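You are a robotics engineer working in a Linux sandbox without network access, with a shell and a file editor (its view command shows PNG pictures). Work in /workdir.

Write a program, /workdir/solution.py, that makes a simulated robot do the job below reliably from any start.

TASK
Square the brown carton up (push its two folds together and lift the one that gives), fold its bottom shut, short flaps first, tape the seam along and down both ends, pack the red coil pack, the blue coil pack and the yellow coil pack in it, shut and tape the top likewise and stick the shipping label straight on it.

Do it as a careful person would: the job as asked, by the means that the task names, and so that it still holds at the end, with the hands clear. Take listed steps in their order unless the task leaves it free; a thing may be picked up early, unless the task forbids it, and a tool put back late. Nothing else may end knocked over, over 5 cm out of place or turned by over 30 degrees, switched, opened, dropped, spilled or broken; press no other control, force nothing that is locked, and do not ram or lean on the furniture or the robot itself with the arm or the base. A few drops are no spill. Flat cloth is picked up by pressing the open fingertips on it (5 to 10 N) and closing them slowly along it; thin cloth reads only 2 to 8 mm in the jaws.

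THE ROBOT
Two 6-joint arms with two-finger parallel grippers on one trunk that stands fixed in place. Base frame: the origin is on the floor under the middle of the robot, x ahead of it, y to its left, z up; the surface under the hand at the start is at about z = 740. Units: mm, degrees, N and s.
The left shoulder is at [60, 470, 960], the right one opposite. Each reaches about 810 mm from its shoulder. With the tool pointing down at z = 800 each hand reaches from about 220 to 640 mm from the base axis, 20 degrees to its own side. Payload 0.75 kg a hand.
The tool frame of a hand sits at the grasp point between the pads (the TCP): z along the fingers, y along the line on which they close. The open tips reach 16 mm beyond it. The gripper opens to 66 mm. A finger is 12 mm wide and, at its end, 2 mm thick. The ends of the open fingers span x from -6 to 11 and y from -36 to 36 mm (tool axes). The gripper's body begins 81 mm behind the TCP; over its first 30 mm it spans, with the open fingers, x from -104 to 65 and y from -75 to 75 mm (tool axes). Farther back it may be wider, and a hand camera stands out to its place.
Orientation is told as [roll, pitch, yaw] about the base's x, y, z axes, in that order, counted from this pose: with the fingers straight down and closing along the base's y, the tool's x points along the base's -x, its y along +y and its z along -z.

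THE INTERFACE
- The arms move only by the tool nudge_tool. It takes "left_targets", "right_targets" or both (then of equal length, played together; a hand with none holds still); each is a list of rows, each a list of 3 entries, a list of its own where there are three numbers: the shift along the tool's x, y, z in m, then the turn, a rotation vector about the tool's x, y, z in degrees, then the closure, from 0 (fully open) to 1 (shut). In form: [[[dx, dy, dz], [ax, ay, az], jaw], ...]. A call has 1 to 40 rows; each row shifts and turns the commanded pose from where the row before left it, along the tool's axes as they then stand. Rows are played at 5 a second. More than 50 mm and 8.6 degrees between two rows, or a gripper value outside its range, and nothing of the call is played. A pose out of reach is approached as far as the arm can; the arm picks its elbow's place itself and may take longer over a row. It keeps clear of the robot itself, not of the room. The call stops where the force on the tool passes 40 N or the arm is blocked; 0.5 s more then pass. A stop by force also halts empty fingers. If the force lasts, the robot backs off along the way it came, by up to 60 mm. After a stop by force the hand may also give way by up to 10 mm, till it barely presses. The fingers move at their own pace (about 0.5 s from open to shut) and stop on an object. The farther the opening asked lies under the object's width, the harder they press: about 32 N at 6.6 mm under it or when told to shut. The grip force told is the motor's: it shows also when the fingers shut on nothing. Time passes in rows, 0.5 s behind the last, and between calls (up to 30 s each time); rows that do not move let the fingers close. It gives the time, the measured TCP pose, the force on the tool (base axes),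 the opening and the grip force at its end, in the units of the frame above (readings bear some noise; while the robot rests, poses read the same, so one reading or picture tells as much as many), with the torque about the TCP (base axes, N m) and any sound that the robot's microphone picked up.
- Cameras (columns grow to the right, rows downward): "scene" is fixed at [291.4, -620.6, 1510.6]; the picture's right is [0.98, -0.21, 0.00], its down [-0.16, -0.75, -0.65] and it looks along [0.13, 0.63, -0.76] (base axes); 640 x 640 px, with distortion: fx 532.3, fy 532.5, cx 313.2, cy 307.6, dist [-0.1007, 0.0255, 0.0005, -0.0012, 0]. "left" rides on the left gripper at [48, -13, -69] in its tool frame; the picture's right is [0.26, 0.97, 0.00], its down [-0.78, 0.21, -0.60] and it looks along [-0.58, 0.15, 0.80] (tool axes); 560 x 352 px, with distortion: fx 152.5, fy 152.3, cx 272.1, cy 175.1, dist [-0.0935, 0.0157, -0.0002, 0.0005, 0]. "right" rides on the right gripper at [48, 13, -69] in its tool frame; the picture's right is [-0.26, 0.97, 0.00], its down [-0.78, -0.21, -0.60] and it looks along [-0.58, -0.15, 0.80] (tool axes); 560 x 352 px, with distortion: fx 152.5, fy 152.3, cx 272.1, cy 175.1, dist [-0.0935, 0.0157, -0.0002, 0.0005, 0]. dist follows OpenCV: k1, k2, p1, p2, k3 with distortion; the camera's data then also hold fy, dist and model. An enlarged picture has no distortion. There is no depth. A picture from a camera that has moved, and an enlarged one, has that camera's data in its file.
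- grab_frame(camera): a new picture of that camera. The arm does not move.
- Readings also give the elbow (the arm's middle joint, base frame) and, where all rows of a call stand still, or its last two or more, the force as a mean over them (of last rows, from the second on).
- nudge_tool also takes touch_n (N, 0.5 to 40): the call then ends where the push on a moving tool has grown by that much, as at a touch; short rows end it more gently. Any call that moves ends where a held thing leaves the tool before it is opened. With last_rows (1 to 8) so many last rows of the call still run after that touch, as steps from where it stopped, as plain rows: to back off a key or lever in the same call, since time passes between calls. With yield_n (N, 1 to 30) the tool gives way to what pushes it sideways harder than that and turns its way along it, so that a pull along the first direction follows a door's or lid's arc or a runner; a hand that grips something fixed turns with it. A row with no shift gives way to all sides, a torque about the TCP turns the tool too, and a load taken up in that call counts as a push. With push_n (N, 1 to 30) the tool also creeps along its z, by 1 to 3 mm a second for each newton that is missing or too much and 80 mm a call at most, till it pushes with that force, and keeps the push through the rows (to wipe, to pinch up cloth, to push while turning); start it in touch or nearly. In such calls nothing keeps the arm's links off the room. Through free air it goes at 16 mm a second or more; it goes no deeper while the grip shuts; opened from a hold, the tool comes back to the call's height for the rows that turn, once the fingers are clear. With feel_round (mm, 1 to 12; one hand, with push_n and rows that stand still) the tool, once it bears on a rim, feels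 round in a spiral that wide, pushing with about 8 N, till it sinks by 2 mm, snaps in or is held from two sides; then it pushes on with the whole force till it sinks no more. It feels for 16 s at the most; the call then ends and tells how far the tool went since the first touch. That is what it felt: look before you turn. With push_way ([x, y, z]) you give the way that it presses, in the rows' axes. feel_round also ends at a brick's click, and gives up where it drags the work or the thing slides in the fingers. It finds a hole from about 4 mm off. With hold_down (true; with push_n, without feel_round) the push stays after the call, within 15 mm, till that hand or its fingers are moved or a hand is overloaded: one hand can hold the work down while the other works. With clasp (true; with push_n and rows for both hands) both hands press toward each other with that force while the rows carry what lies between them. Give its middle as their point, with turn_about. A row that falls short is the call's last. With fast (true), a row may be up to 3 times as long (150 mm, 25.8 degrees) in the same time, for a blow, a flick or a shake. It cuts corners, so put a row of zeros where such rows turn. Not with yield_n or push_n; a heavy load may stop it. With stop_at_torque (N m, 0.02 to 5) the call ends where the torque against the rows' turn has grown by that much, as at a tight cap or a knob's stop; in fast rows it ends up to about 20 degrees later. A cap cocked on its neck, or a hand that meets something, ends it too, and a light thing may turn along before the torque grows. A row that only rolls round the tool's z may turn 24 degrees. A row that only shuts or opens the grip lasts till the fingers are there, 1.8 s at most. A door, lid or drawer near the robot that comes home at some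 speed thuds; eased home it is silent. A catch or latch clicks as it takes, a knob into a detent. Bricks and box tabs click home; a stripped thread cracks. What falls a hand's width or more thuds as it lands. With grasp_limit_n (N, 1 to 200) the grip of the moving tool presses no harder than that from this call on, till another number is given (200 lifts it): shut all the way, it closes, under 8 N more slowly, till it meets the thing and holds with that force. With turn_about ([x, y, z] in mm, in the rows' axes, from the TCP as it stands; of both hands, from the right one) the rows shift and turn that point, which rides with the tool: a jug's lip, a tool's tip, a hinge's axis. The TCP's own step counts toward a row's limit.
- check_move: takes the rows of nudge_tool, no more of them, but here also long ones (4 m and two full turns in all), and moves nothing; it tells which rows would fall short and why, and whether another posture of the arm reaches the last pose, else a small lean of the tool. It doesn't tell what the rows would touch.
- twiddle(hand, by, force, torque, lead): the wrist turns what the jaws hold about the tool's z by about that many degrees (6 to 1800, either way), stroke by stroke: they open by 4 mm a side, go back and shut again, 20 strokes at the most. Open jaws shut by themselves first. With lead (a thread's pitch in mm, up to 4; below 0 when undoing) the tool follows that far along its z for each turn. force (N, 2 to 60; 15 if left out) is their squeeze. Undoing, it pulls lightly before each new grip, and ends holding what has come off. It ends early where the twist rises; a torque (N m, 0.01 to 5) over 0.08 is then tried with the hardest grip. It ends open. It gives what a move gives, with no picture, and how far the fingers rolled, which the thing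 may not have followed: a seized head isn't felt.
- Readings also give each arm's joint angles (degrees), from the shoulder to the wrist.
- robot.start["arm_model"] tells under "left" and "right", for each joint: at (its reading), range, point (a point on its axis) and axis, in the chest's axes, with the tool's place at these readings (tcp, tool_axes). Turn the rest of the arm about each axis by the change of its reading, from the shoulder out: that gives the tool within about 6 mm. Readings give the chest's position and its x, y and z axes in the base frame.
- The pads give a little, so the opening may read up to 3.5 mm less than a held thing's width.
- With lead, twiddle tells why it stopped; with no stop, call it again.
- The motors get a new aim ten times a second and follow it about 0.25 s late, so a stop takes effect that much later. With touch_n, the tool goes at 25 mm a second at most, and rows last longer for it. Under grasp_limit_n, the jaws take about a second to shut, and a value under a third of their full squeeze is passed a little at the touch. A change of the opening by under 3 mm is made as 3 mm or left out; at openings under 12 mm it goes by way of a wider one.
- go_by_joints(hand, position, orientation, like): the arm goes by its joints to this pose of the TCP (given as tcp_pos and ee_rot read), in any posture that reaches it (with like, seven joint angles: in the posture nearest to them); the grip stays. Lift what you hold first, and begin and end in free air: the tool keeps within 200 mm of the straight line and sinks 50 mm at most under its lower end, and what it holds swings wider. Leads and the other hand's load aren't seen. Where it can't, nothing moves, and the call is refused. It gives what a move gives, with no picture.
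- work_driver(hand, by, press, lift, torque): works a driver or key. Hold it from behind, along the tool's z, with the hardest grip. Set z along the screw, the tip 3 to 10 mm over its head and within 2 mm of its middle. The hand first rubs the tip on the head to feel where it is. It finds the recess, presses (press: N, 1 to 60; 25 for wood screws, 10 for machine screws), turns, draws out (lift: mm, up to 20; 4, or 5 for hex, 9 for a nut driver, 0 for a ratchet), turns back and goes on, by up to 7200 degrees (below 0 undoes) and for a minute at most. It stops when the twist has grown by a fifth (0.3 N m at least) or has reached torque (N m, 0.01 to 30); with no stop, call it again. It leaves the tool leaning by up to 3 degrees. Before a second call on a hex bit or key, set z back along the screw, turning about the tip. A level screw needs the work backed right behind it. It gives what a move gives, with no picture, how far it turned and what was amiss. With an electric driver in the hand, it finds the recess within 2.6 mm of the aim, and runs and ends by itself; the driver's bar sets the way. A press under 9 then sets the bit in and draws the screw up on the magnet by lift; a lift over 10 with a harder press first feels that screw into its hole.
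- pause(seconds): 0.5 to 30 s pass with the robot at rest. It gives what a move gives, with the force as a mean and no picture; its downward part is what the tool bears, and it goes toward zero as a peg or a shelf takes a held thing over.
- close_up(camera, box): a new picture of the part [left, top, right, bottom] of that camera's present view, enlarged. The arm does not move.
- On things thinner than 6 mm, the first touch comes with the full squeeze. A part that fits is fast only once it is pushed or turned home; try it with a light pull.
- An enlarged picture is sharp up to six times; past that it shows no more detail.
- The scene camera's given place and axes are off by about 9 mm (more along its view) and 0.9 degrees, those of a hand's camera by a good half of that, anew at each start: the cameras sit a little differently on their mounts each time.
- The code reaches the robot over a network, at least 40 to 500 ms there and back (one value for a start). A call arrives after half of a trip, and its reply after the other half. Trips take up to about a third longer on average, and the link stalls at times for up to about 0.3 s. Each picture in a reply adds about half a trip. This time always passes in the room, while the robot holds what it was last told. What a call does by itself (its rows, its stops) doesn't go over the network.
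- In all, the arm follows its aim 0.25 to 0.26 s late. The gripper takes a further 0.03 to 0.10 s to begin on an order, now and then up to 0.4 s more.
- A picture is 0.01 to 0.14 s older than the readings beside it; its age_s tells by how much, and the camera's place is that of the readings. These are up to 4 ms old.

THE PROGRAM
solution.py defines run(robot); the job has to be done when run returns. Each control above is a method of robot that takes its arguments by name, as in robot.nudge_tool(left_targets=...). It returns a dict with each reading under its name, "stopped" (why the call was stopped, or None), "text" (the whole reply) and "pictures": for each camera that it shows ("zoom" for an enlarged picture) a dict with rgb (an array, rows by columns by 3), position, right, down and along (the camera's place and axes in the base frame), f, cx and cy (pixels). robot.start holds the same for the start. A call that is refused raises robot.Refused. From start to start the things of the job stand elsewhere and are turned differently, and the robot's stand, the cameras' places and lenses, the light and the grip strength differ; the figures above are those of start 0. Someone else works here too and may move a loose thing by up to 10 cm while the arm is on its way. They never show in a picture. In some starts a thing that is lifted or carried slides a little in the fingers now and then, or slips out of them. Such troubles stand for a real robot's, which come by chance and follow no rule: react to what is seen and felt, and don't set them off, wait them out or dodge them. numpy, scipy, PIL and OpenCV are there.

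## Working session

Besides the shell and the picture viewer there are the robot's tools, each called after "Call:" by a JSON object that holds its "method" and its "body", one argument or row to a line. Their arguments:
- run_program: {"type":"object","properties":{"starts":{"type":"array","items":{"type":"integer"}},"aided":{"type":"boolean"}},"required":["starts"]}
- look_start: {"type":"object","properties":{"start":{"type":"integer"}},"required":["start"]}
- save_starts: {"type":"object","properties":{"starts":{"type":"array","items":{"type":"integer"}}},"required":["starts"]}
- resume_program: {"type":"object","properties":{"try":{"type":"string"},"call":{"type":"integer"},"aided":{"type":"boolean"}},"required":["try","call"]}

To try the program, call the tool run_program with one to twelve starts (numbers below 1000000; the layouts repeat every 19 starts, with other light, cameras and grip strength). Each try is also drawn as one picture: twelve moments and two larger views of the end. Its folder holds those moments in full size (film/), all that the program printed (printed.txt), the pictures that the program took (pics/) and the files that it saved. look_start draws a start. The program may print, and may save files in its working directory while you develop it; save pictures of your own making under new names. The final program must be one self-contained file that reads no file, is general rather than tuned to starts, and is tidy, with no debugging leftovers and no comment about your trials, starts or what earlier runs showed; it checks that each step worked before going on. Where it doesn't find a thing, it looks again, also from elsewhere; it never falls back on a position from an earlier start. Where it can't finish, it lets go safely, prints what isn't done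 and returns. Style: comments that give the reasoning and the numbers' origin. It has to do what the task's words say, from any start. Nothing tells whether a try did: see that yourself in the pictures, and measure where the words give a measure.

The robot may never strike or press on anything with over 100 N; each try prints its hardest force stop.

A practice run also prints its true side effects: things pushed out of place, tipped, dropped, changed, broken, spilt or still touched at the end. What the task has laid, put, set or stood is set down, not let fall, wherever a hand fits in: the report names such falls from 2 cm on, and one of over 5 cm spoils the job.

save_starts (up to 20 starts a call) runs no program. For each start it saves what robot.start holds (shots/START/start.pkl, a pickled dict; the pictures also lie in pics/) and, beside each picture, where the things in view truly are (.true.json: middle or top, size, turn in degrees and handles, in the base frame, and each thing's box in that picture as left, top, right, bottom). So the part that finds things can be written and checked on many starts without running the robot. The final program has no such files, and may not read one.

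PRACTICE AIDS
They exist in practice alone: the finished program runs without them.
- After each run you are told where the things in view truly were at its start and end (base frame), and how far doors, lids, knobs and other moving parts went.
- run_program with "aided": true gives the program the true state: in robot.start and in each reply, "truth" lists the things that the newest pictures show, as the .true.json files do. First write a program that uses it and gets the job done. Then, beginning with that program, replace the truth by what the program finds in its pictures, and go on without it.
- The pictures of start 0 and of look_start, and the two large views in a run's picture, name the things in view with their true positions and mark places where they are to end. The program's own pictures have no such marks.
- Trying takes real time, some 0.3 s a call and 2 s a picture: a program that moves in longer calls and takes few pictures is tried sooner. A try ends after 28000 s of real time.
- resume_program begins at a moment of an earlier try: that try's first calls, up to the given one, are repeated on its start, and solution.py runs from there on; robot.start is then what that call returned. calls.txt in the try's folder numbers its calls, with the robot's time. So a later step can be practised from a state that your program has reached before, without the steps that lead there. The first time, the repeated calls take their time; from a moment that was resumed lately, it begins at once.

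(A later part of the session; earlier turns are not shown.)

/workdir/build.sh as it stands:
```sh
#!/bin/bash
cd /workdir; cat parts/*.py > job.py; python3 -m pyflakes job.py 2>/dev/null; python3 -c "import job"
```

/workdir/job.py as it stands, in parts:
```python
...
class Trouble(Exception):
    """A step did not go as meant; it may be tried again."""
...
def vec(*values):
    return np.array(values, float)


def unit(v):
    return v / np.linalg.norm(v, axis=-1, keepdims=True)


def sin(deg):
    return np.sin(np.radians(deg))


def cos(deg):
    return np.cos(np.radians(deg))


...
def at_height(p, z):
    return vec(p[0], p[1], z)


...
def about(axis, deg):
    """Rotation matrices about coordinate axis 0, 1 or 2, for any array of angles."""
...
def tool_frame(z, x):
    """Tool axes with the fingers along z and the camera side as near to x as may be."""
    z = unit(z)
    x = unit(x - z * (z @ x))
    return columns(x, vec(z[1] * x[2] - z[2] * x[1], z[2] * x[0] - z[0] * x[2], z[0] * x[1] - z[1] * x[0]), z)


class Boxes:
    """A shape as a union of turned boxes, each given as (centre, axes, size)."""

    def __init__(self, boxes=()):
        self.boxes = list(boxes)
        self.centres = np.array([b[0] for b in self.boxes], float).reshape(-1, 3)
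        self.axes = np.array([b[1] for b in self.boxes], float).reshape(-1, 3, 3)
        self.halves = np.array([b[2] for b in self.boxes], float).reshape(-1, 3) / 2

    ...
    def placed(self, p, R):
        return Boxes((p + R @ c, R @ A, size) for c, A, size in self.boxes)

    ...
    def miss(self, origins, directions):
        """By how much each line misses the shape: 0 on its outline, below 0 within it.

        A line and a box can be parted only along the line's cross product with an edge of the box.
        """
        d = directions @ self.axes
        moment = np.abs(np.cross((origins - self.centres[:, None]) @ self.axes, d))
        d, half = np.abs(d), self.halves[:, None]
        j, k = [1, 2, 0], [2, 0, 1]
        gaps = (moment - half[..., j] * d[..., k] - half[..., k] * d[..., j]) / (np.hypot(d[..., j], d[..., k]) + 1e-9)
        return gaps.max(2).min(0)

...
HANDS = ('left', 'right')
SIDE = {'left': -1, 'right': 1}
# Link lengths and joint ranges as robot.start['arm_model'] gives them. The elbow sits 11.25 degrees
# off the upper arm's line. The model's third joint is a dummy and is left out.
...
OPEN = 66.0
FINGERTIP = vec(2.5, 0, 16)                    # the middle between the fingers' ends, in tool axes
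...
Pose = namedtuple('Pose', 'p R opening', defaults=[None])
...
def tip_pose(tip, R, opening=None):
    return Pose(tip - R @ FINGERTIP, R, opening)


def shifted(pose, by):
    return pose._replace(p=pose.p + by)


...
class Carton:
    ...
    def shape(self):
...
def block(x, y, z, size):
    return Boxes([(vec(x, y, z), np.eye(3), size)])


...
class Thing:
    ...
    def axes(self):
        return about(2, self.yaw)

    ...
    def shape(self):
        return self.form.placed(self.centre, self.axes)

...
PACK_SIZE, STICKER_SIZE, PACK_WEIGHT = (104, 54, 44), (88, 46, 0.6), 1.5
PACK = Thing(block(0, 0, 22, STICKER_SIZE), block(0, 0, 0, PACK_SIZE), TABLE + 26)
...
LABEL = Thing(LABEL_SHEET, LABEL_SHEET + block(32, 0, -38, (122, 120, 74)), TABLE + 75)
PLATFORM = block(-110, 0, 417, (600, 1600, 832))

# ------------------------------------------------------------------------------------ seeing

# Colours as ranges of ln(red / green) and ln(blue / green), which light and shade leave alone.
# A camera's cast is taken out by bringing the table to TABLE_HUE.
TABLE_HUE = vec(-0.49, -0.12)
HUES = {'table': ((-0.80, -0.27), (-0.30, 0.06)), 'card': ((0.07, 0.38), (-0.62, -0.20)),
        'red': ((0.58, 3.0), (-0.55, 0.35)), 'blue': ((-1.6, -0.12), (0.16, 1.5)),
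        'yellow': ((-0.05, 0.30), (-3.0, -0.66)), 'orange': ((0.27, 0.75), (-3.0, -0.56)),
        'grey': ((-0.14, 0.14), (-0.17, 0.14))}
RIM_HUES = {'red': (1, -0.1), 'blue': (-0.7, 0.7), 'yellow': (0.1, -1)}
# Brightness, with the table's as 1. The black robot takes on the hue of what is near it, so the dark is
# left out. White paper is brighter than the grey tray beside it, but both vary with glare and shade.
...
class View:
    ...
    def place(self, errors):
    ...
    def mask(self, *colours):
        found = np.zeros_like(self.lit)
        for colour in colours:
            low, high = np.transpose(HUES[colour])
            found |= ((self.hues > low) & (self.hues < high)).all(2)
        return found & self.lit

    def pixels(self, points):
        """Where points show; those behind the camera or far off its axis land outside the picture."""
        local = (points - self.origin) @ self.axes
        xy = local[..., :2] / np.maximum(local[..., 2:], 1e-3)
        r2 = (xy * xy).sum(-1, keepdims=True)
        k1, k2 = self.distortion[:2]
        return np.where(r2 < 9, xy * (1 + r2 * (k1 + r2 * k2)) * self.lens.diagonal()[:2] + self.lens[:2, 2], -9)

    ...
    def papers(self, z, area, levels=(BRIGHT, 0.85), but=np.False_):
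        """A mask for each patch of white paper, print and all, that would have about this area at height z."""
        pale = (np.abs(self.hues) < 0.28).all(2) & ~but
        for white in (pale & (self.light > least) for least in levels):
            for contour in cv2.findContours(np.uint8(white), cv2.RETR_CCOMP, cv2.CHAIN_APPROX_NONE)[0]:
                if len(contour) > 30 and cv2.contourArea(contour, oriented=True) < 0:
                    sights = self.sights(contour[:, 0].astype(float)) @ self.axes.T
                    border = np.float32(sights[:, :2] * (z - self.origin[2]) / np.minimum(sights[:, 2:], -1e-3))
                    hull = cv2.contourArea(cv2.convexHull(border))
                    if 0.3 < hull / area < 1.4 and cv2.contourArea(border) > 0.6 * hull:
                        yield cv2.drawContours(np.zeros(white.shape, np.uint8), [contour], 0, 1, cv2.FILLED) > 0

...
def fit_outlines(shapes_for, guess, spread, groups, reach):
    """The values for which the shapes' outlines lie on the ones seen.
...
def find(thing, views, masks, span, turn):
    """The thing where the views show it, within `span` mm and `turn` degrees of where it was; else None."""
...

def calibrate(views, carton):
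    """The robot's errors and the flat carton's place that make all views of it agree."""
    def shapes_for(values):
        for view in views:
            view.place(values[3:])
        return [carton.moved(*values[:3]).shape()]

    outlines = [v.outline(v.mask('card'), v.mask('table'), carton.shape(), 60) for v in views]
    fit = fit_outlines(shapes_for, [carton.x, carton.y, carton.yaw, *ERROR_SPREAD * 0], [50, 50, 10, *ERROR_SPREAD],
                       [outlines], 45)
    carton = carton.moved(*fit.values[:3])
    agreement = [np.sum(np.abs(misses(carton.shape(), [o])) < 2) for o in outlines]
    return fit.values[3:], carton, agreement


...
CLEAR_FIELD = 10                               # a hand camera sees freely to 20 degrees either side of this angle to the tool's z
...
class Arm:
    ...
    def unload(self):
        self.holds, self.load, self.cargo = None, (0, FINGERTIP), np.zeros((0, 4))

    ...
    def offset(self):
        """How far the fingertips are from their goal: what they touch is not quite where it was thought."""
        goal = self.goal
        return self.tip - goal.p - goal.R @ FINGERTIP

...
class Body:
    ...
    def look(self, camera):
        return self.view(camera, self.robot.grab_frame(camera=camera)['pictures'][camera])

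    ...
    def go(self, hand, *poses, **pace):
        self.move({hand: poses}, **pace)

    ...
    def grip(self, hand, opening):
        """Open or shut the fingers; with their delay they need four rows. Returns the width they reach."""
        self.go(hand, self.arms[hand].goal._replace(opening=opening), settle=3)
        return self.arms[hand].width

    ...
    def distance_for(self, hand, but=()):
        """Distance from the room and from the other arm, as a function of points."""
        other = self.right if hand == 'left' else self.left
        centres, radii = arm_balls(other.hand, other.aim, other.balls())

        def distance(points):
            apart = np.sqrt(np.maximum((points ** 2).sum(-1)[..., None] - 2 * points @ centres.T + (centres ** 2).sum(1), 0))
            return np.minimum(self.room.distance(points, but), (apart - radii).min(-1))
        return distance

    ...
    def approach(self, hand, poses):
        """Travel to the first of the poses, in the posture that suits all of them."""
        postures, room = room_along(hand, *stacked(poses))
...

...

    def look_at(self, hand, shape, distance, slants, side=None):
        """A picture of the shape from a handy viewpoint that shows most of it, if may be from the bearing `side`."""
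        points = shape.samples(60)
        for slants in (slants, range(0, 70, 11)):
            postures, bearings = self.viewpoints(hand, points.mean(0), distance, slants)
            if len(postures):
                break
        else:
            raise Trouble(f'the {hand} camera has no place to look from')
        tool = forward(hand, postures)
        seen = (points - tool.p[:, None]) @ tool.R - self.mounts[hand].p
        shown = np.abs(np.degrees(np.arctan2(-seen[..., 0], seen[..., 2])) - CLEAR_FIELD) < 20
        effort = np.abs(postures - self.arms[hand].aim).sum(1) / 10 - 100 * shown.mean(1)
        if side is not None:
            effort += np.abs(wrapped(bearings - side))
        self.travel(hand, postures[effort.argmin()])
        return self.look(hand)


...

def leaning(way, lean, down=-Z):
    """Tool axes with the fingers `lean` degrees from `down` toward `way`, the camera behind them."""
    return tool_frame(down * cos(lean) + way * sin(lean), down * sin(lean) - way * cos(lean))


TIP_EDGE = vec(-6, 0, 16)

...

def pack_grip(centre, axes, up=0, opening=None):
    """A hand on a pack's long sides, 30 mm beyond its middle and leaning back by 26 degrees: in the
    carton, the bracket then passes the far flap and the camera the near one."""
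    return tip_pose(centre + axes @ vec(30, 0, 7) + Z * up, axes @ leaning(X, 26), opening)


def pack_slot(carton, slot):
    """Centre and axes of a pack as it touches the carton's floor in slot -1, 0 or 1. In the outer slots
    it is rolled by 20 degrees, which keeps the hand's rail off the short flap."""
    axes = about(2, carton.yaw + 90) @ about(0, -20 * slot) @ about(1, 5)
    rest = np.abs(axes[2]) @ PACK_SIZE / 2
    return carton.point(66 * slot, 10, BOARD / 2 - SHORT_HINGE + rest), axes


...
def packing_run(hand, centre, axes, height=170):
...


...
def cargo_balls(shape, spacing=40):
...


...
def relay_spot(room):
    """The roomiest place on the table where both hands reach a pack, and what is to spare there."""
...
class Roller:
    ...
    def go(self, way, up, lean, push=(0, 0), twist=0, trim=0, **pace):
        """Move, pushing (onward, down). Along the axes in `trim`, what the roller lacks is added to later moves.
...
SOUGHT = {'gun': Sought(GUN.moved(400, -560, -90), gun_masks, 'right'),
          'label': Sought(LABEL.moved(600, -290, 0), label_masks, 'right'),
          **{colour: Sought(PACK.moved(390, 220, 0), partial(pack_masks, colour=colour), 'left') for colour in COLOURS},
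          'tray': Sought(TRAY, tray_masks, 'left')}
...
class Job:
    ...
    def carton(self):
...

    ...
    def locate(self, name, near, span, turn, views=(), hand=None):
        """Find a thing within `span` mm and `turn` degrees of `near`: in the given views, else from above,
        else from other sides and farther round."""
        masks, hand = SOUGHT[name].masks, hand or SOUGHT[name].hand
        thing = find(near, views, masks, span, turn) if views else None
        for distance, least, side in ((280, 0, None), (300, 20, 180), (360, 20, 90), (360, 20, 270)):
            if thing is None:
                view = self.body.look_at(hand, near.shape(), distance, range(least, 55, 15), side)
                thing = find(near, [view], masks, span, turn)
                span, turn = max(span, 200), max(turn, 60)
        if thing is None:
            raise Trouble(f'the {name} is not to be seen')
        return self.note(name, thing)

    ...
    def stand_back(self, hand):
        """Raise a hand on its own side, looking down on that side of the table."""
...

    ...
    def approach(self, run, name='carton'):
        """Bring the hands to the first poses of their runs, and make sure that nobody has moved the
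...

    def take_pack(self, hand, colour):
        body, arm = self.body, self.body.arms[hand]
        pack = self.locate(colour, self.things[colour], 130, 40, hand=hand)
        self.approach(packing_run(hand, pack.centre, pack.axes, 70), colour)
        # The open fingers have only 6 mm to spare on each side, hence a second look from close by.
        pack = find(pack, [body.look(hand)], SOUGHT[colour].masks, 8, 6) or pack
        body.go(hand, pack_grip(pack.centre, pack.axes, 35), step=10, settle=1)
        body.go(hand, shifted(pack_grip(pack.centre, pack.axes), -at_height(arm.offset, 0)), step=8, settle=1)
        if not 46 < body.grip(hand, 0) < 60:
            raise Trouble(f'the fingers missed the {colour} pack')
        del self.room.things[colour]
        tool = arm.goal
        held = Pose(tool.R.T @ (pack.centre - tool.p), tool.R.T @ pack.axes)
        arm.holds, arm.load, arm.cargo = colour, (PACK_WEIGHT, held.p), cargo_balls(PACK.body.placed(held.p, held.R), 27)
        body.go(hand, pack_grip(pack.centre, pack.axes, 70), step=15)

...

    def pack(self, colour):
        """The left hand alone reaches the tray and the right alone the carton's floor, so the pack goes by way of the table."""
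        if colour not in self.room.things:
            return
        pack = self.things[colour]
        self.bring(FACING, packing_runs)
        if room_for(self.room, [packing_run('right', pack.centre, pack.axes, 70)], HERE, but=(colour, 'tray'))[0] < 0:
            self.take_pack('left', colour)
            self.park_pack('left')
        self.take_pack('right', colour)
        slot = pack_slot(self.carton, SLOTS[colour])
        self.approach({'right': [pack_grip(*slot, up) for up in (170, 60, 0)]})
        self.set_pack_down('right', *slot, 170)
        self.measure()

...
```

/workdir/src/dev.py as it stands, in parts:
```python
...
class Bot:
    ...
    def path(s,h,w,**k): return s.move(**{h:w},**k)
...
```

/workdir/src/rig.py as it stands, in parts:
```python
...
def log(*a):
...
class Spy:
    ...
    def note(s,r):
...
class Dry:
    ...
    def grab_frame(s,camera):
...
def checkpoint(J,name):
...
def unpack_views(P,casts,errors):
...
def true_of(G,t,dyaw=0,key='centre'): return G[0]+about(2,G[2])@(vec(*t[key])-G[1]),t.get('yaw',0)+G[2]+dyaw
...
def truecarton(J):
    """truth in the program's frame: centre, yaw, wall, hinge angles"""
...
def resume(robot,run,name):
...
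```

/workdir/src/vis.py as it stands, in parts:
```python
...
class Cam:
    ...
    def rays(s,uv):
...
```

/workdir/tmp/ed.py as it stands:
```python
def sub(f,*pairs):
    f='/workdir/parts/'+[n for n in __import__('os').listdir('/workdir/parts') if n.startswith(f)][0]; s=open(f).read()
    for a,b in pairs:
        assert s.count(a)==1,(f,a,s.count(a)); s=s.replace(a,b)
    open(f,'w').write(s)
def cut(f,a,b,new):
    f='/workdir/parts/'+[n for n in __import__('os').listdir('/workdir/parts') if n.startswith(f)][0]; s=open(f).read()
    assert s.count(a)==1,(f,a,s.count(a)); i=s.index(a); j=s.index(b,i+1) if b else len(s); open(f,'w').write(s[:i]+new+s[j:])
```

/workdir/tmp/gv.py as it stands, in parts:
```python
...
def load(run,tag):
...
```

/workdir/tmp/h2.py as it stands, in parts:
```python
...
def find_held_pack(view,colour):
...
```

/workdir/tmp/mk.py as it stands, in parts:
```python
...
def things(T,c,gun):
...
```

```bash
cd /workdir && python3 - <<'E'
import sys; sys.path.insert(0,'tmp')
from ed import *
sub('10',("return gaps.max(2).min(0)","return gaps.max(2).min(0, initial=np.inf)"))
sub('20',("SIDE = {'left': -1, 'right': 1}\n","SIDE, OTHER = {'left': -1, 'right': 1}, {'left': 'right', 'right': 'left'}\n"))
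sub('30',("""PLATFORM = block(-110, 0, 417, (600, 1600, 832))
""","""PLATFORM = block(-110, 0, 417, (600, 1600, 832))

# The fingertips take a pack's long sides 30 mm beyond its middle and 7 above it, and the hand leans back by
# 26 degrees: in the carton, the bracket then passes the far flap and the camera the near one.
PACK_HOLD = vec(30, 7, 26)


def pack_in_hand(along, up, lean, aside=0, twist=0):
    \"\"\"A pack's pose in tool axes.\"\"\"
    R = leaning(X, lean).T @ about(2, twist)
    return Pose(FINGERTIP - R @ vec(along, aside, up), R)

"""))
cut('70','def leaning(','TIP_EDGE = ','')
sub('10',("class Boxes:",'''def leaning(way, lean, down=-Z):
    """Tool axes with the fingers `lean` degrees from `down` toward `way`, the camera behind them."""
    return tool_frame(down * cos(lean) + way * sin(lean), down * sin(lean) - way * cos(lean))


class Boxes:'''))
cut('70','def pack_grip(','def pack_slot(','''def pack_grip(centre, axes, up=0, opening=None, hold=PACK_HOLD):
    along, height, lean = hold
    return tip_pose(centre + axes @ vec(along, 0, height) + Z * up, axes @ leaning(X, lean), opening)


''')
sub('40',("def calibrate(",'''def find_held_pack(view, colour):
    """How the hand holds a pack, in the terms of PACK_HOLD, as its camera shows; None if it shows no such pack."""
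    def form_for(values):
        return PACK.form.placed(*pack_in_hand(*values)[:2]).placed(*view.tool[:2])

    rim = view.mask(colour)
    sticker = view.pale() & view.lit & ~rim
    outline = view.outline(sticker, ndimage.binary_dilation(rim, iterations=4) & ~sticker, form_for(PACK_HOLD), 40)
    fits = [fit_outlines(lambda values: [form_for(values)], (*PACK_HOLD + X * slid, 0, 0), (15, 10, 12, 3, 2), [[outline]], 20)
            for slid in (0, -25, -50, 20)]
    fit = max(fits, key=lambda fit: fit.support)
    return fit.values[:3] if fit.support > 60 else None


def calibrate('''),
("""        pale = (np.abs(self.hues) < 0.28).all(2) & ~but
        for white in (pale & (self.light > least) for least in levels):""","""        pale = self.pale() & ~but
        for white in (pale & (self.light > least) for least in levels):"""),
("    def pixels(self, points):","""    def pale(self):
        return (np.abs(self.hues) < 0.28).all(2)

    def pixels(self, points):"""))
sub('60',("other = self.right if hand == 'left' else self.left","other = self.arms[OTHER[hand]]"),
('''    def look_at(self, hand, shape, distance, slants, side=None):
        """A picture of the shape from a handy viewpoint that shows most of it, if may be from the bearing `side`."""''',
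'''    def look_at(self, hand, shape, distance, slants, side=None, past=Boxes()):
        """A picture of the shape from a handy viewpoint that shows most of it `past` another, if may be from the bearing `side`."""'''),
("""        seen = (points - tool.p[:, None]) @ tool.R - self.mounts[hand].p
        shown = np.abs(np.degrees(np.arctan2(-seen[..., 0], seen[..., 2])) - CLEAR_FIELD) < 20
""","""        rays = unit(points - (tool.p + tool.R @ self.mounts[hand].p)[:, None])
        seen = rays @ tool.R
        shown = np.abs(np.degrees(np.arctan2(-seen[..., 0], seen[..., 2])) - CLEAR_FIELD) < 20
        shown &= past.miss(np.tile(points, (len(rays), 1)), rays.reshape(-1, 3)).reshape(shown.shape) > 30
"""))
sub('80',("""                view = self.body.look_at(hand, near.shape(), distance, range(least, 55, 15), side)
""","""                self.stand_back(OTHER[hand])
                view = self.body.look_at(hand, near.shape(), distance, range(least, 55, 15), side, self.carton.shape())
"""))
cut('80','    def take_pack(','    def pack(self','''    def pack_hold(self, hand, colour):
        """How the pack lies in the fingers, provided that it would go into the carton so."""
        hold = find_held_pack(self.body.look(hand), colour)
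        if hold is None or (np.abs(hold - PACK_HOLD) > vec(13, 16, 10)).any():
            raise Trouble(f'the {colour} pack is not in the fingers as it should be')
        return hold

    def take_pack(self, hand, colour):
        body, arm = self.body, self.body.arms[hand]
        pack = self.locate(colour, self.things[colour], 130, 40, hand=hand)
        self.approach(packing_run(hand, pack.centre, pack.axes, 70), colour)
        # The open fingers have only 6 mm to spare on each side, hence a second look from close by.
        pack = find(pack, [body.look(hand)], SOUGHT[colour].masks, 8, 6) or pack
        body.go(hand, pack_grip(pack.centre, pack.axes, 35), step=10, settle=1)
        body.go(hand, shifted(pack_grip(pack.centre, pack.axes), -at_height(arm.offset, 0)), step=8, settle=1)
        if not 46 < body.grip(hand, 0) < 60:
            raise Trouble(f'the fingers missed the {colour} pack')
        held = pack_in_hand(*self.pack_hold(hand, colour))
        del self.room.things[colour]
        arm.holds, arm.load, arm.cargo = colour, (PACK_WEIGHT, held.p), cargo_balls(PACK.body.placed(held.p, held.R), 27)
        body.go(hand, pack_grip(pack.centre, pack.axes, 70), step=15)

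    def set_pack_down(self, hand, centre, axes, height, hold):
        """Lower the held pack till it stands, and let go."""
        body, arm = self.body, self.body.arms[hand]
        above, near, down = (pack_grip(centre, axes, up, hold=hold) for up in (height, 20, -3))
        body.go(hand, near, step=12, settle=1)
        lack = -at_height(arm.offset, 0)
        body.go(hand, shifted(down, lack), step=6, settle=2)
        if arm.offset[2] > 16 or arm.width < 40:
            raise Trouble('a pack has not gone down')
        arm.unload()
        body.grip(hand, OPEN)
        body.go(hand, above, step=15)

    def park_pack(self, hand):
        """Set the held pack down where both hands reach it."""
        colour, spot = self.body.arms[hand].holds, relay_spot(self.room)[1]
        hold = find_held_pack(self.body.look(hand), colour)
        hold = PACK_HOLD if hold is None else hold
        self.body.approach(hand, [pack_grip(spot.centre, spot.axes, up, hold=hold) for up in (70, 0)])
        self.set_pack_down(hand, spot.centre, spot.axes, 70, hold)
        self.note(colour, spot)

''')
sub('80',("""        self.set_pack_down('right', *slot, 170)
""","""        # The pack may have sunk in the fingers. Only that is allowed for, since the flaps leave the hand no choice of place.
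        sunk = (self.pack_hold('right', colour) - PACK_HOLD) * Y
        self.set_pack_down('right', *slot, 170, PACK_HOLD + np.maximum(sunk, 0))
"""))
E
./build.sh; cat > tmp/h3.py <<'E'
import sys; sys.path.insert(0,'/workdir/src')
from rig import *
for d,n,col,P,casts,errors in pickle.load(open('/workdir/tmp/held.pkl','rb')):
    v=unpack_views(P,casts,errors)[0]; t=time.time(); h=find_held_pack(v,col); print(f'{d[5:]}:{n}{col[0]}',None if h is None else h.round().astype(int),end=' ')
print(time.time()-t)
E
python3 tmp/h3.py
```

```text
1:420r [33  7 26] 1:463b [36  5 18] 1:506y [33  5 25] 7:464r [31  7 26] 7:505b [35  7 26] 7:546y [29  8 22] 0:394r [32  7 26] 0:435b [32  4 25] 0:500y [36  7 25] 102:507r [35  6 26] 102:548b [35  5 26] 102:589y [36  6 26] 3:411r [31  9 26] 3:454b [30  7 26] 3:497y [31  8 23] 310:389r [34  7 25] 310:432b [38  7 25] 310:475y [37  7 26] 1009:463r [34  6 26] 1009:537b [34  7 26] 1009:580y [32  6 25] 1012:359r [-16   5  27] 1015:426r [34  7 26] 1015:469b [31  7 25] 1015:510y [34  7 26] 1017:369r [31  7 26] 1017:414b [30  7 26] 1017:457y [32  9 26] 1018:349r [34  7 26] 1018:390b [34  6 24] 1018:431y [34  7 26] 1019:377r [33  6 25] 1019:420b [32  6 25] 1019:461y [32  4 25] 1020:419r [36  7 26] 1020:460b [34  5 25] 1020:503y [28  5 25] 1021:480r [35  4 26] 1021:521b [35  3 25] 1021:562y [34  3 26] 1022:396r [31  6 21] 1023:394r [34 19 26] 1023:437b [35  6 25] 1023:478y [29  8 26] 1024:414r [33  7 26] 1024:455b [30  7 25] 1024:496y [32  7 25] 1025:426r [33 18 26] 1025:469b [30  8 23] 1025:512y [33  6 26] 0.04136800765991211
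```

```bash
cd /workdir && cat > solution.py <<'E'
import sys; sys.path.insert(0,'/workdir/src')
from rig import *
def run(robot):
    J=resume(robot,'105_start1020','s11'); body=J.body; arm=body.right; s=body.robot
    fh=job.find_held_pack
    def held(v,c): h=fh(v,c); log(s.n,'hold',v.camera,h); return h
    job.find_held_pack=held
    J.take_pack('left','yellow'); J.park_pack('left')
    p=J.locate('yellow',J.things['yellow'],130,40,hand='right'); J.approach(packing_run('right',p.centre,p.axes,70),'yellow')
    p=find(p,[body.look('right')],SOUGHT['yellow'].masks,8,6) or p
    for d in (-45,-25,-12,12,20):
        c=p.centre+p.axes[:,0]*d
        body.go('right',pack_grip(c,p.axes,35,OPEN),step=10,settle=1); body.go('right',pack_grip(c,p.axes),step=8,settle=1); w=body.grip('right',0)
        log('offset',d,w); held(body.look('right'),'yellow'); body.grip('right',OPEN); body.go('right',pack_grip(c,p.axes,35),step=10)
    body.go('right',pack_grip(c,p.axes,70))
    def tell(tag):
        F=s.last.get('right_ft_force'); s.grab_frame(camera='right'); c=J.carton; t=s.T['yellow coil pack']; d=true_of(J.G,t)[0]-c.centre
        log(s.n,tag,'off',arm.offset.round(),'F',F,round(arm.width,1),vec(d@c.along,d@c.across,d[2]).round(),truecarton(J))
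    J.take_pack('right','yellow'); slot=pack_slot(J.carton,-1); J.approach({'right':[pack_grip(*slot,up) for up in (170,60,0)]})
    body.go('right',pack_grip(*slot,20),step=12,settle=1); tell('near'); lack=-at_height(arm.offset,0); c=J.carton
    for tag,by,hold in (('plain',0*X,PACK_HOLD),('across-6',-6*c.across,PACK_HOLD),('across+6',6*c.across,PACK_HOLD),('along+4',4*c.along,PACK_HOLD),('along-4',-4*c.along,PACK_HOLD),('lean30',0*X,vec(30,7,30))):
        body.go('right',shifted(pack_grip(*slot,20,hold=hold),lack+by),step=12,settle=1)
        body.go('right',shifted(pack_grip(*slot,-3,hold=hold),lack+by),step=6,settle=2); tell(tag)
    checkpoint(J,'down')
E
```

```text
(no output)
```

Call:
{"method": "resume_program", "body": {
  "try": "105_start1020",
  "call": 471,
  "aided": true
}}

```text
start 1020: the program ran to its end; ended at 1186 s after 95 calls; force stops 0; side effects: order pack yellow is still touched; order carton front top is still touched; order pack red is still touched; picture: runs/107_start1020/film.png
truly, at the start (base frame, mm): brown carton middle [407.0, -40.0, 742.0], turned -97.0 degrees; red coil pack middle [354.0, 327.0, 766.0], turned -93.0 degrees; brown carton inside top [362.0, -34.0, 818.0], turned -97.0 degrees; blue coil pack middle [347.0, 239.0, 766.0], turned -95.0 degrees; yellow coil pack middle [341.0, 152.0, 766.0], turned -92.0 degrees; shipping label middle [568.0, -321.0, 815.0], turned -94.0 degrees; grey pack tray middle [347.0, 239.0, 747.0], turned -94.0 degrees; brown carton back bottom flap middle [300.0, -177.0, 751.0], turned to 0.0 degrees (shut 90.0, open 0.0); brown carton back wall middle [388.0, -189.0, 751.0], turned to 178.0 degrees (shut 90.0, open 0.0); brown carton left bottom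 flap middle [327.0, 6.0, 748.0], turned to 0.0 degrees (shut 90.0, open 0.0); brown carton left wall middle [411.0, -5.0, 748.0], turned to 2.0 degrees (shut 90.0, open 0.0); brown carton front bottom flap middle [318.0, -29.0, 742.0], turned to 0.0 degrees (shut 90.0, open 0.0); brown carton back top flap middle [476.0, -200.0, 751.0], turned to 0.0 degrees (shut 90.0, open 0.0); blue work shirt middle [576.0, 338.0, 784.0], its own corners (two of the hem, then the upper outer ends) [[483.0, 330.0, 743.0], [586.0, 355.0, 742.0], [495.0, 214.0, 752.0], [508.0, 397.0, 741.0]], the middle of its top edge [684.0, 306.0, 745.0], 12% lying open; brown carton left top flap middle [495.0, -16.0, 748.0], turned to 0.0 degrees (shut 90.0, open 0.0); brown carton front top flap middle [495.0, -51.0, 742.0], turned to 0.0 degrees (shut 90.0, open 0.0)
truly, at the end (base frame, mm): brown carton middle [473.0, -142.0, 792.0], turned -91.0 degrees; red coil pack middle [401.0, -138.0, 765.0], turned -91.0 degrees; brown carton inside top [396.0, -141.0, 748.0], turned -91.0 degrees; blue coil pack middle [405.0, -205.0, 769.0], turned -93.0 degrees; yellow coil pack middle [410.0, -72.0, 784.0], turned -91.0 degrees; shipping label middle [568.0, -321.0, 815.0], turned -94.0 degrees; brown carton left wall middle [398.0, -29.0, 792.0], turned to 89.8 degrees (shut 90.0, open 0.0); brown carton left bottom flap middle [397.0, -67.0, 745.0], turned to 89.7 degrees (shut 90.0, open 0.0); brown carton left top flap middle [398.0, -28.0, 877.0], turned to -1.4 degrees (shut 90.0, open 0.0); brown carton front top flap middle [473.0, -142.0, 881.0], turned to 0.0 degrees (shut 90.0, open 0.0); brown carton back bottom flap middle [358.0, -141.0, 742.0], turned to 90.0 degrees (shut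 90.0, open 0.0); brown carton back wall middle [320.0, -140.0, 792.0], turned to 90.2 degrees (shut 90.0, open 0.0); brown carton back top flap middle [321.0, -140.0, 881.0], turned to 1.4 degrees (shut 90.0, open 0.0); brown carton right wall middle [395.0, -253.0, 792.0], turned to 89.8 degrees (shut 90.0, open 0.0); label feeder middle [594.0, -323.0, 777.0], turned -94.0 degrees; grey pack tray middle [347.0, 239.0, 747.0], turned -94.0 degrees
truly, parts that move: brown carton back bottom flap turns from 90 (shut) to 0 (open) degrees: 0 at the start, 0 to 90 on the way, 90 at the end; brown carton back wall turns from 90 (shut) to 0 (open) degrees: 178 at the start, 90.2 to 178 on the way, 90.2 at the end; brown carton left bottom flap turns from 90 (shut) to 0 (open) degrees: 0 at the start, 0 to 89.8 on the way, 89.7 at the end; brown carton left wall turns from 90 (shut) to 0 (open) degrees: 2 at the start, 2 to 89.8 on the way, 89.8 at the end; brown carton front bottom flap turns from 90 (shut) to 0 (open) degrees: 0 at the start, 0 to 90.1 on the way, 90.1 at the end; brown carton back top flap turns from 90 (shut) to 0 (open) degrees: 0 at the start, 0 to 1.4 on the way, 1.4 at the end; brown carton left top flap turns from 90 (shut) to 0 (open) degrees: 0 at the start, -2.9 to 0 on the way, -1.4 at the end; brown carton front top flap turns from 90 (shut) to 0 (open) degrees: 0 at the start, -1.5 to 0.1 on the way, 0 at the end
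```

```bash
cd /workdir && cat runs/107*/log.txt | cut -c1-300; cat runs/107*/printed.txt | tail
```

```text
[474] find yellow coil pack 130 (344,154,-2) [-3.5  2.2  0.3]
[479] find yellow coil pack 8 (345,153,-2) [-2.4  0.8  0. ]
483 hold left [34.9  6.5 25.6]
485 hold left [37.8  6.4 25.6]
[493] find yellow coil pack 130 (295,41,13) [-2.6 -1.3 -1.6]
offset -45 53.6
502 hold right [-18.4  10.9  27.4]
offset -25 53.6
508 hold right [ 1.6  8.6 26.5]
offset -12 53.6
514 hold right [14.4  7.9 26.2]
offset 12 53.6
520 hold right [38.1  7.2 25.9]
offset 20 53.6
526 hold right [44.5  7.8 25.9]
[532] find yellow coil pack 130 (296,43,15) [-2.2 -2.2  0.1]
[537] find yellow coil pack 8 (296,44,15) [-2.9 -1.6 -0. ]
541 hold right [29.4  7.7 25.8]
548 near off [-2.  0.  4.] F [1.5, 1.5, 3.0] 53.6 [-67.  10.  12.] true [ 400.3 -141.3  792. ] -90.9 lb90 bb90 rb90 lt0 Ft0 bt1 rt0 lw90
551 plain off [ 2.  2. 12.] F [3.0, 1.5, 10.5] 53.6 [-68.  17.  -4.] true [ 400.3 -141.3  792. ] -90.9 lb90 bb90 lt0 Ft-1 bt1 rt0 lw90
554 across-6 off [ 1.  1. 11.] F [-1.4, -3.0, 8.7] 53.6 [-68.  10.  -4.] true [ 400.3 -141.3  792. ] -90.9 lb90 bb90 lt0 Ft-2 bt1 rt0 lw90
557 across+6 off [ 0.  1. 11.] F [-2.6, 0.0, 8.2] 53.6 [-67.  21.  -4.] true [ 400.8 -141.3  792. ] -91.2 lb90 bb90 lt0 Ft-2 bt1 rt0 lw90
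560 along+4 off [-1.  3. 12.] F [-1.1, 0.6, 6.9] 53.6 [-65.  13.  -4.] true [ 400.8 -141.3  792. ] -91.2 lb90 bb90 lt0 Ft-1 bt1 rt0 lw90
563 along-4 off [ 1.  3. 11.] F [-3.6, -6.6, 6.1] 53.6 [-73.  16.  -6.] true [ 400.8 -141.3  792. ] -91.2 lb90 bb90 lt-3 Ft-2 bt1 rt0 lw90
566 lean30 off [-4.  2.  9.] F [-5.4, -5.3, 7.7] 53.6 [-69.  12.  -8.] true [ 400.8 -141.3  792. ] -91.2 lb90 bb90 lt-1 Ft0 bt1 rt0 lw90
## checkpoint down call 566 t None
```

```bash
cd /workdir && cat > solution.py <<'E'
import sys; sys.path.insert(0,'/workdir/src')
from rig import *
def run(robot):
    J=resume(robot,'107_start1020','down'); body=J.body; arm=body.right; s=body.robot; slot=pack_slot(J.carton,-1); c=J.carton
    def tell(tag):
        F=s.last.get('right_ft_force'); s.grab_frame(camera='right'); t=s.T['yellow coil pack']; d=true_of(J.G,t)[0]-c.centre;  r=true_of(J.G,s.T['red coil pack'])[0]-c.centre
        log(s.n,tag,'off',arm.offset.round(),'F',F,vec(d@c.along,d@c.across,d[2]).round(),vec(r@c.along,r@c.across).round(),truecarton(J))
    for tag,by,hold in (('across-8',-8*c.across,PACK_HOLD),('across-14',-14*c.across,PACK_HOLD),('across-20',-20*c.across,PACK_HOLD),('lean30 -6',-6*c.across,vec(30,7,30)),('lean33',0*X,vec(30,7,33))):
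        body.go('right',shifted(pack_grip(*slot,20,hold=hold),by),step=12,settle=1)
        body.go('right',shifted(pack_grip(*slot,-3,hold=hold),by),step=6,settle=2); tell(tag)
E
```

```text
(no output)
```

Call:
{"method": "resume_program", "body": {
  "try": "107_start1020",
  "call": 566,
  "aided": true
}}

```text
start 1020: the program ran to its end; ended at 1203 s after 15 calls; force stops 0; side effects: order pack yellow is still touched; order carton left top is still touched; order pack red is still touched; picture: runs/108_start1020/film.png
truly, at the start (base frame, mm): brown carton middle [407.0, -40.0, 742.0], turned -97.0 degrees; red coil pack middle [354.0, 327.0, 766.0], turned -93.0 degrees; brown carton inside top [362.0, -34.0, 818.0], turned -97.0 degrees; blue coil pack middle [347.0, 239.0, 766.0], turned -95.0 degrees; yellow coil pack middle [341.0, 152.0, 766.0], turned -92.0 degrees; shipping label middle [568.0, -321.0, 815.0], turned -94.0 degrees; grey pack tray middle [347.0, 239.0, 747.0], turned -94.0 degrees; brown carton back bottom flap middle [300.0, -177.0, 751.0], turned to 0.0 degrees (shut 90.0, open 0.0); brown carton back wall middle [388.0, -189.0, 751.0], turned to 178.0 degrees (shut 90.0, open 0.0); brown carton left bottom flap middle [327.0, 6.0, 748.0], turned to 0.0 degrees (shut 90.0, open 0.0); brown carton left wall middle [411.0, -5.0, 748.0], turned to 2.0 degrees (shut 90.0, open 0.0); brown carton front bottom flap middle [318.0, -29.0, 742.0], turned to 0.0 degrees (shut 90.0, open 0.0); brown carton back top flap middle [476.0, -200.0, 751.0], turned to 0.0 degrees (shut 90.0, open 0.0); blue work shirt middle [576.0, 338.0, 784.0], its own corners (two of the hem, then the upper outer ends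) [[483.0, 330.0, 743.0], [586.0, 355.0, 742.0], [495.0, 214.0, 752.0], [508.0, 397.0, 741.0]], the middle of its top edge [684.0, 306.0, 745.0], 12% lying open; brown carton left top flap middle [495.0, -16.0, 748.0], turned to 0.0 degrees (shut 90.0, open 0.0); brown carton front top flap middle [495.0, -51.0, 742.0], turned to 0.0 degrees (shut 90.0, open 0.0)
truly, at the end (base frame, mm): brown carton middle [473.0, -142.0, 792.0], turned -91.0 degrees; red coil pack middle [401.0, -138.0, 765.0], turned -91.0 degrees; brown carton inside top [396.0, -141.0, 748.0], turned -91.0 degrees; blue coil pack middle [405.0, -205.0, 769.0], turned -93.0 degrees; yellow coil pack middle [409.0, -71.0, 782.0], turned -90.0 degrees; shipping label middle [568.0, -321.0, 815.0], turned -94.0 degrees; brown carton left wall middle [398.0, -29.0, 792.0], turned to 89.8 degrees (shut 90.0, open 0.0); brown carton left bottom flap middle [397.0, -67.0, 745.0], turned to 89.7 degrees (shut 90.0, open 0.0); brown carton left top flap middle [398.0, -28.0, 877.0], turned to -1.5 degrees (shut 90.0, open 0.0); brown carton front top flap middle [474.0, -142.0, 881.0], turned to -0.7 degrees (shut 90.0, open 0.0); brown carton back bottom flap middle [358.0, -141.0, 742.0], turned to 90.0 degrees (shut 90.0, open 0.0); brown carton back wall middle [319.0, -140.0, 792.0], turned to 90.2 degrees (shut 90.0, open 0.0); brown carton back top flap middle [319.0, -140.0, 881.0], turned to -0.8 degrees (shut 90.0, open 0.0); brown carton right bottom flap middle [395.0, -215.0, 745.0], turned to 89.7 degrees (shut 90.0, open 0.0); brown carton right wall middle [395.0, -253.0, 792.0], turned to 89.8 degrees (shut 90.0, open 0.0); brown carton right top flap middle [395.0, -253.0, 877.0],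 turned to -0.1 degrees (shut 90.0, open 0.0)
truly, parts that move: brown carton back bottom flap turns from 90 (shut) to 0 (open) degrees: 0 at the start, 0 to 90 on the way, 90 at the end; brown carton back wall turns from 90 (shut) to 0 (open) degrees: 178 at the start, 90.2 to 178 on the way, 90.2 at the end; brown carton left bottom flap turns from 90 (shut) to 0 (open) degrees: 0 at the start, 0 to 89.8 on the way, 89.7 at the end; brown carton left wall turns from 90 (shut) to 0 (open) degrees: 2 at the start, 2 to 89.8 on the way, 89.8 at the end; brown carton front bottom flap turns from 90 (shut) to 0 (open) degrees: 0 at the start, 0 to 90.1 on the way, 90 at the end; brown carton back top flap turns from 90 (shut) to 0 (open) degrees: 0 at the start, -0.8 to 1.4 on the way, -0.8 at the end; brown carton left top flap turns from 90 (shut) to 0 (open) degrees: 0 at the start, -2.9 to 0 on the way, -1.5 at the end; brown carton front top flap turns from 90 (shut) to 0 (open) degrees: 0 at the start, -1.5 to 0.1 on the way, -0.7 at the end
```

```bash
cd /workdir && cat runs/108*/log.txt | cut -c1-300; cat runs/108*/printed.txt | tail
```

```text
569 across-8 off [ 2.  4. 12.] F [0.4, 0.4, 8.4] [-71.   6.  -4.] [-3.  4.] true [ 400.8 -141.3  792. ] -91.2 lb90 bb90 rb90 lt-1 Ft-1 bt1 rt0 lw90
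572 across-14 off [-1.  4. 12.] F [1.8, 1.1, 8.8] [-71.  -2.  -4.] [-3.  4.] true [ 400.8 -141.3  792. ] -91.2 lb90 bb90 rb90 lt-1 Ft-1 bt1 rt0 lw90
575 across-20 off [-1.  2. 10.] F [-0.7, -1.6, 7.4] [-69.  -8.  -6.] [-3.  4.] true [ 400.8 -141.3  792. ] -91.2 lb90 bb90 rb90 lt-1 Ft0 bt-1 rt0 lw90
578 lean30 -6 off [-1.  3.  9.] F [0.6, 1.2, 4.7] [-70.   6.  -8.] [-3.  4.] true [ 400.8 -141.3  792. ] -91.2 lb90 bb90 rb90 lt-2 Ft-1 bt-1 rt0 lw90
581 lean33 off [-2.  3.  9.] F [-3.2, -3.4, 7.6] [-70.  11. -10.] [-3.  4.] true [ 400.8 -141.3  792. ] -91.2 lb90 bb90 rb90 lt-2 Ft-1 bt-1 rt0 lw90
```

```bash
cd /workdir && sed -i 's/PACK_HOLD = vec(30, 7, 26)/PACK_HOLD = vec(30, 7, 29)/; s/^# 26 degrees: in the carton, the bracket/# 29 degrees: in the carton, the bracket/' parts/30_shapes.py && ./build.sh; sed -n 1,45p runs/105_start1009/log.txt | cut -c1-230; grep "\[2[0-4][0-9]\]" runs/105_start1021/log.txt | cut -c1-230; sed -n 1826,1831p runs/105_start1009/solution.py | head -3; grep -n "def square" -A22 tmp/parts_105/80_job.py | sed -n 14,20p
```

```text
## checkpoint s1 call 38 t None
[40] find red tape gun 130 (400,-577,-98) [ 4.   0.5 -0.5]
[51] find red tape gun 130 (351,-597,-47) [ 3.9 -1.3  0.3]
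## checkpoint s2 call 51 t None
[68] seen (385.7,-232.1) -73.2 w2 f[0 0 0 0] 1.00 d [  4. -17.] true [ 386.3 -231.3  746. ] -73.2 lb0 rb0 bb0 Fb0 rt0 bt0 lt0 lw2
[79] force [34. 17.] ['attempt2257', 'square1812']
[80] !! ['stopped in row 4 (left hand): the force on the tool passed its limit at 40 N (the readings are from after the stop); the commanded pose is now the measured one']
[80] TROUBLE square the carton up: stopped in row 4 (left hand): the force on the tool passed its limit at 40 N (the readings are from after the stop); the commanded pose is now the measured one ['square1830', 'move1018', 'play100
[80] recover
[96] seen (387.8,-237.7) -73.4 w2 f[0 0 0 0] 1.00 d [ 2. -6.] true ? lb0 rb0 bb0 Fb0 lt0 Ft0 bt0 lw2
[107] force [34. 18.] ['attempt2257', 'square1812']
[108] !! ['stopped in row 5 (left hand): the force on the tool passed its limit at 40 N (the readings are from after the stop); the commanded pose is now the measured one']
[108] TROUBLE square the carton up: stopped in row 5 (left hand): the force on the tool passed its limit at 40 N (the readings are from after the stop); the commanded pose is now the measured one ['square1830', 'move1018', 'play10
[108] recover
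[124] seen (390.0,-244.0) -73.9 w2 f[0 0 0 0] 1.00 d [ 2. -6.] true ? lb0 rb0 bb0 Fb0 lt0 Ft0 bt0 lw2
[135] force [32. 19.] ['attempt2257', 'square1812']
[136] force [37. 24.] ['attempt2257', 'square1830']
[137] force [35. 23.] ['attempt2257', 'square1830']
[153] seen (372.5,-173.2) -73.9 w90 f[0 0 0 0] 1.00 d [ 3. -1.] true [ 373.4 -173.3  819. ] -74.0 bb0 lb0 rb0 lt0 bt0 rt0 lw90
## checkpoint s3 call 153 t None
[163] force [30. 25.] ['attempt2257', 'stand_bottom_up1874']
[173] seen (403.2,-144.9) -89.8 w84 f[ 4 -2  2  0] 0.97 d [3. 5.] true [ 405.4 -146.3  866. ] -91.1 lb0 rb0 bb0 Fb0 lt0 rt0 lw86
## checkpoint s4 call 173 t None
[189] seen (401.5,-141.9) -90.2 w92 f[ 2 -2  2  0] 0.94 d [-2.  3.] true [ 403.9 -143.3  866. ] -90.3 lb0 rb0 Fb0 bb0 lt0 rt0 lw91
[207] seen (400.5,-141.7) -89.6 w90 f[72 57  1  1] 0.80 d [-1.  0.] true [ 402.9 -142.8  866. ] -90.3 lb75 rb75 Fb0 bb0 lt0 rt0 Ft2 lw90
[207] TROUBLE fold the bottom's short flaps: a short flap is not creased ['crease1922']
[207] recover
[219] seen (402.7,-142.6) -90.1 w90 f[73 74  0  2] 0.95 d [ 2. -1.] true [ 402.9 -142.8  866. ] -90.3 lb75 rb75 Fb0 bb0 lt0 rt0 lw90
[237] seen (401.6,-141.8) -90.4 w90 f[73 75  0  1] 0.93 d [-1.  1.] true [ 401.9 -142.8  866. ] -90.3 lb76 rb76 Fb0 bb0 lt0 rt0 Ft2 lw90
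## checkpoint s5 call 237 t None
[268] seen (404.5,-142.3) -90.1 w90 f[84 84 46 46] 0.87 d [ 3. -0.] true [ 405.9 -143.3  866. ] -90.3 lb86 rb86 Fb44 bb46 lt0 rt0 lw90
## checkpoint s6 call 268 t None
[290] seen (389.8,-199.6) -39.2 w90 f[84 84 42 49] 0.93 d [ 1. -0.] true [ 391.3 -200.3  866. ] -39.8 lb86 Fb44 rb86 bb45 lt0 rt0 Ft1 lw90
~ tapi 390,-200,-39 7
[292] find red tape gun 130 (352,-597,-46) [ 5.  -1.3  1.1]
[349] heard [' snap']
[350] tape [70. -2.] [ 2.  0. -3.] -146,-43:![  2  -4 -12] -128,-43F5:r -128,-29F6:r -128,-10F6:r -101,16:r -96,16:r -50,16:r![12  0  2] 25,16:rrrrr 70,16:rr 82,16:r 92,16:r 128,-6F-12:r 128,-28F-14:r 128,-43F-14:r 128,-43F-12:s![
[360] find red tape gun 130 (350,-598,-46) [ 3.7 -1.   0.1]
[366] seen (390.0,-198.7) -39.6 w90 f[90 90 88 89] 0.98 d [0. 1.] true [ 391.8 -199.8  866. ] -39.4 lb90 rb90 Fb90 bb90 lt0 Ft0 rt0 lw90
## checkpoint s7 call 368 t None
[387] seen (376.5,-194.3) -79.8 w90 f[90 90 88 90] 0.95 d [0. 2.] true [ 377.3 -194.8  866. ] -80.2 rb90 lb90 Fb90 bb90 lt0 rt0 Ft0 lw90
~ <lam 376,-194,-80 18
[399] force [33. 18.] ['attempt2257', 'lay_on_side2102']
[409] seen (358.4,-212.9) -81.0 w89 f[90 90 90 90] 0.98 d [-2. -3.] true [ 358.8 -213.3  819. ] -81.0 lb90 bb90 rb90 Fb90 bt1 lt0 rt0 lw90
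## checkpoint s8 call 409 t None
[220] seen (396.0,-141.5) -91.4 w90 f[91 90 48 46] 0.70 d [3. 1.] true [ 396.5 -143.8  866. ] -91.5 lb87 Fb44 rb87 bb45 lt0 rt0 Ft2 lw90
[226] seen (394.2,-140.6) -91.0 w89 f[91 84  0 26] 0.82 d [1. 2.] true [ 396.5 -143.8  866. ] -91.5 lb87 rb87 bb45 Fb44 lt0 rt0 lw90
[226] seen (394.4,-140.6) -90.9 w89 f[86 77  1 46] 0.81 d [1. 2.] true [ 396.5 -143.8  866. ] -91.5 lb87 rb87 bb45 Fb44 lt0 rt0 lw90
[226] TROUBLE fold the bottom's long flaps: a long flap is not creased ['fold1968']
[226] recover
[238] seen (397.3,-143.1) -92.7 w91 f[90 85 46 44] 0.93 d [ 3. -3.] true [ 396.5 -143.8  866. ] -91.5 lb87 rb87 Fb44 bb45 lt0 rt0 lw90
194-        def at_folds(left, right):
195-            return {'left': [shifted(pose, fix['left']) for pose in left], 'right': [shifted(pose, fix['right']) for pose in right]}
196-
197-        body.move(at_folds([fold_stop(carton, 10, 1), fold_stop(carton, 3, 1), fold_stop(carton, -10, -1)],
198-                           [fold_lifter(carton, start, gap, up) for gap, up in ((10, 1), (3, 1), (-3, -0.5))]), step=3, settle=2)
199-        # The hands were sent 10 and 3 mm into their folds, and are held back by as much between them.
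200-        found = {'left': body.left.offset @ carton.along + 10, 'right': body.right.offset @ carton.along - 3}
```

```bash
cd /workdir && python3 - <<'E'
import glob,re,collections
D=collections.defaultdict(list)
for d in sorted(glob.glob('runs/105*')):
    for l in open(d+'/log.txt'):
        m=re.match(r"\[(\d+)\] force \[ *(\d+)\. +(\d+)\.\] \['\w+', '(\w+)'",l)
        if m: D[m[4]].append(f'{d[-4:]}:{m[2]}/{m[3]}')
for k,v in sorted(D.items()): print(k,len(v),*v[:14])
E
grep -n "" runs/105_start1009/solution.py | wc -l; cat tmp/parts_105/*.py > tmp/job105.py; for n in 1874 2102 2114; do sed -n ${n}p tmp/job105.py; done
```

```text
crease1910 1 1021:31/13
lay_on_side2102 2 1009:33/18 1019:30/16
pack2157 2 1012:33/8 1012:31/16
pack2164 1 1012:5/30
press_label2215 7 1009:2/31 1009:2/32 1015:2/30 1018:1/31 1019:1/32 1019:1/34 1023:1/31
press_label2216 11 1019:1/32 1019:2/34 1019:1/31 1019:1/32 1019:1/33 1019:1/35 1019:1/34 1019:1/33 1021:2/30 1021:2/31 1021:1/31
seal2077 1 1017:17/30
seal2079 17 1012:24/30 1017:23/31 1017:24/31 1017:25/31 1017:20/32 1017:20/31 1017:24/31 1017:24/30 1018:23/30 1018:24/30 1018:23/32 1018:24/31 1018:23/31 1023:24/31
square1807 2 1015:12/32 1015:5/32
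square1812 5 1009:34/17 1009:34/18 1009:32/19 1012:33/9 1021:32/14
square1830 13 1009:37/24 1009:35/23 1012:38/24 1012:33/16 1015:7/37 1018:32/22 1018:30/17 1018:8/35 1020:6/31 1021:38/26 1021:37/22 1024:32/21 1025:6/32
stand_bottom_up1874 2 1009:30/25 1021:31/27
stand_upright2114 5 1009:34/22 1015:31/12 1015:32/15 1021:34/20 1021:32/15
11
            self.tumble(BOTTOM_UP, best_stand(stands(self.room, standing, (-90, -80), runs), self.carton))
            self.tumble(BACK_DOWN, best_stand(stands(self.room, lying, (-90, -80), runs), self.carton))
        self.tumble(TOP_UP, max(options, key=lambda carton: min(relay_spot(self.room.supposing('carton', carton))[0], 10)))
```

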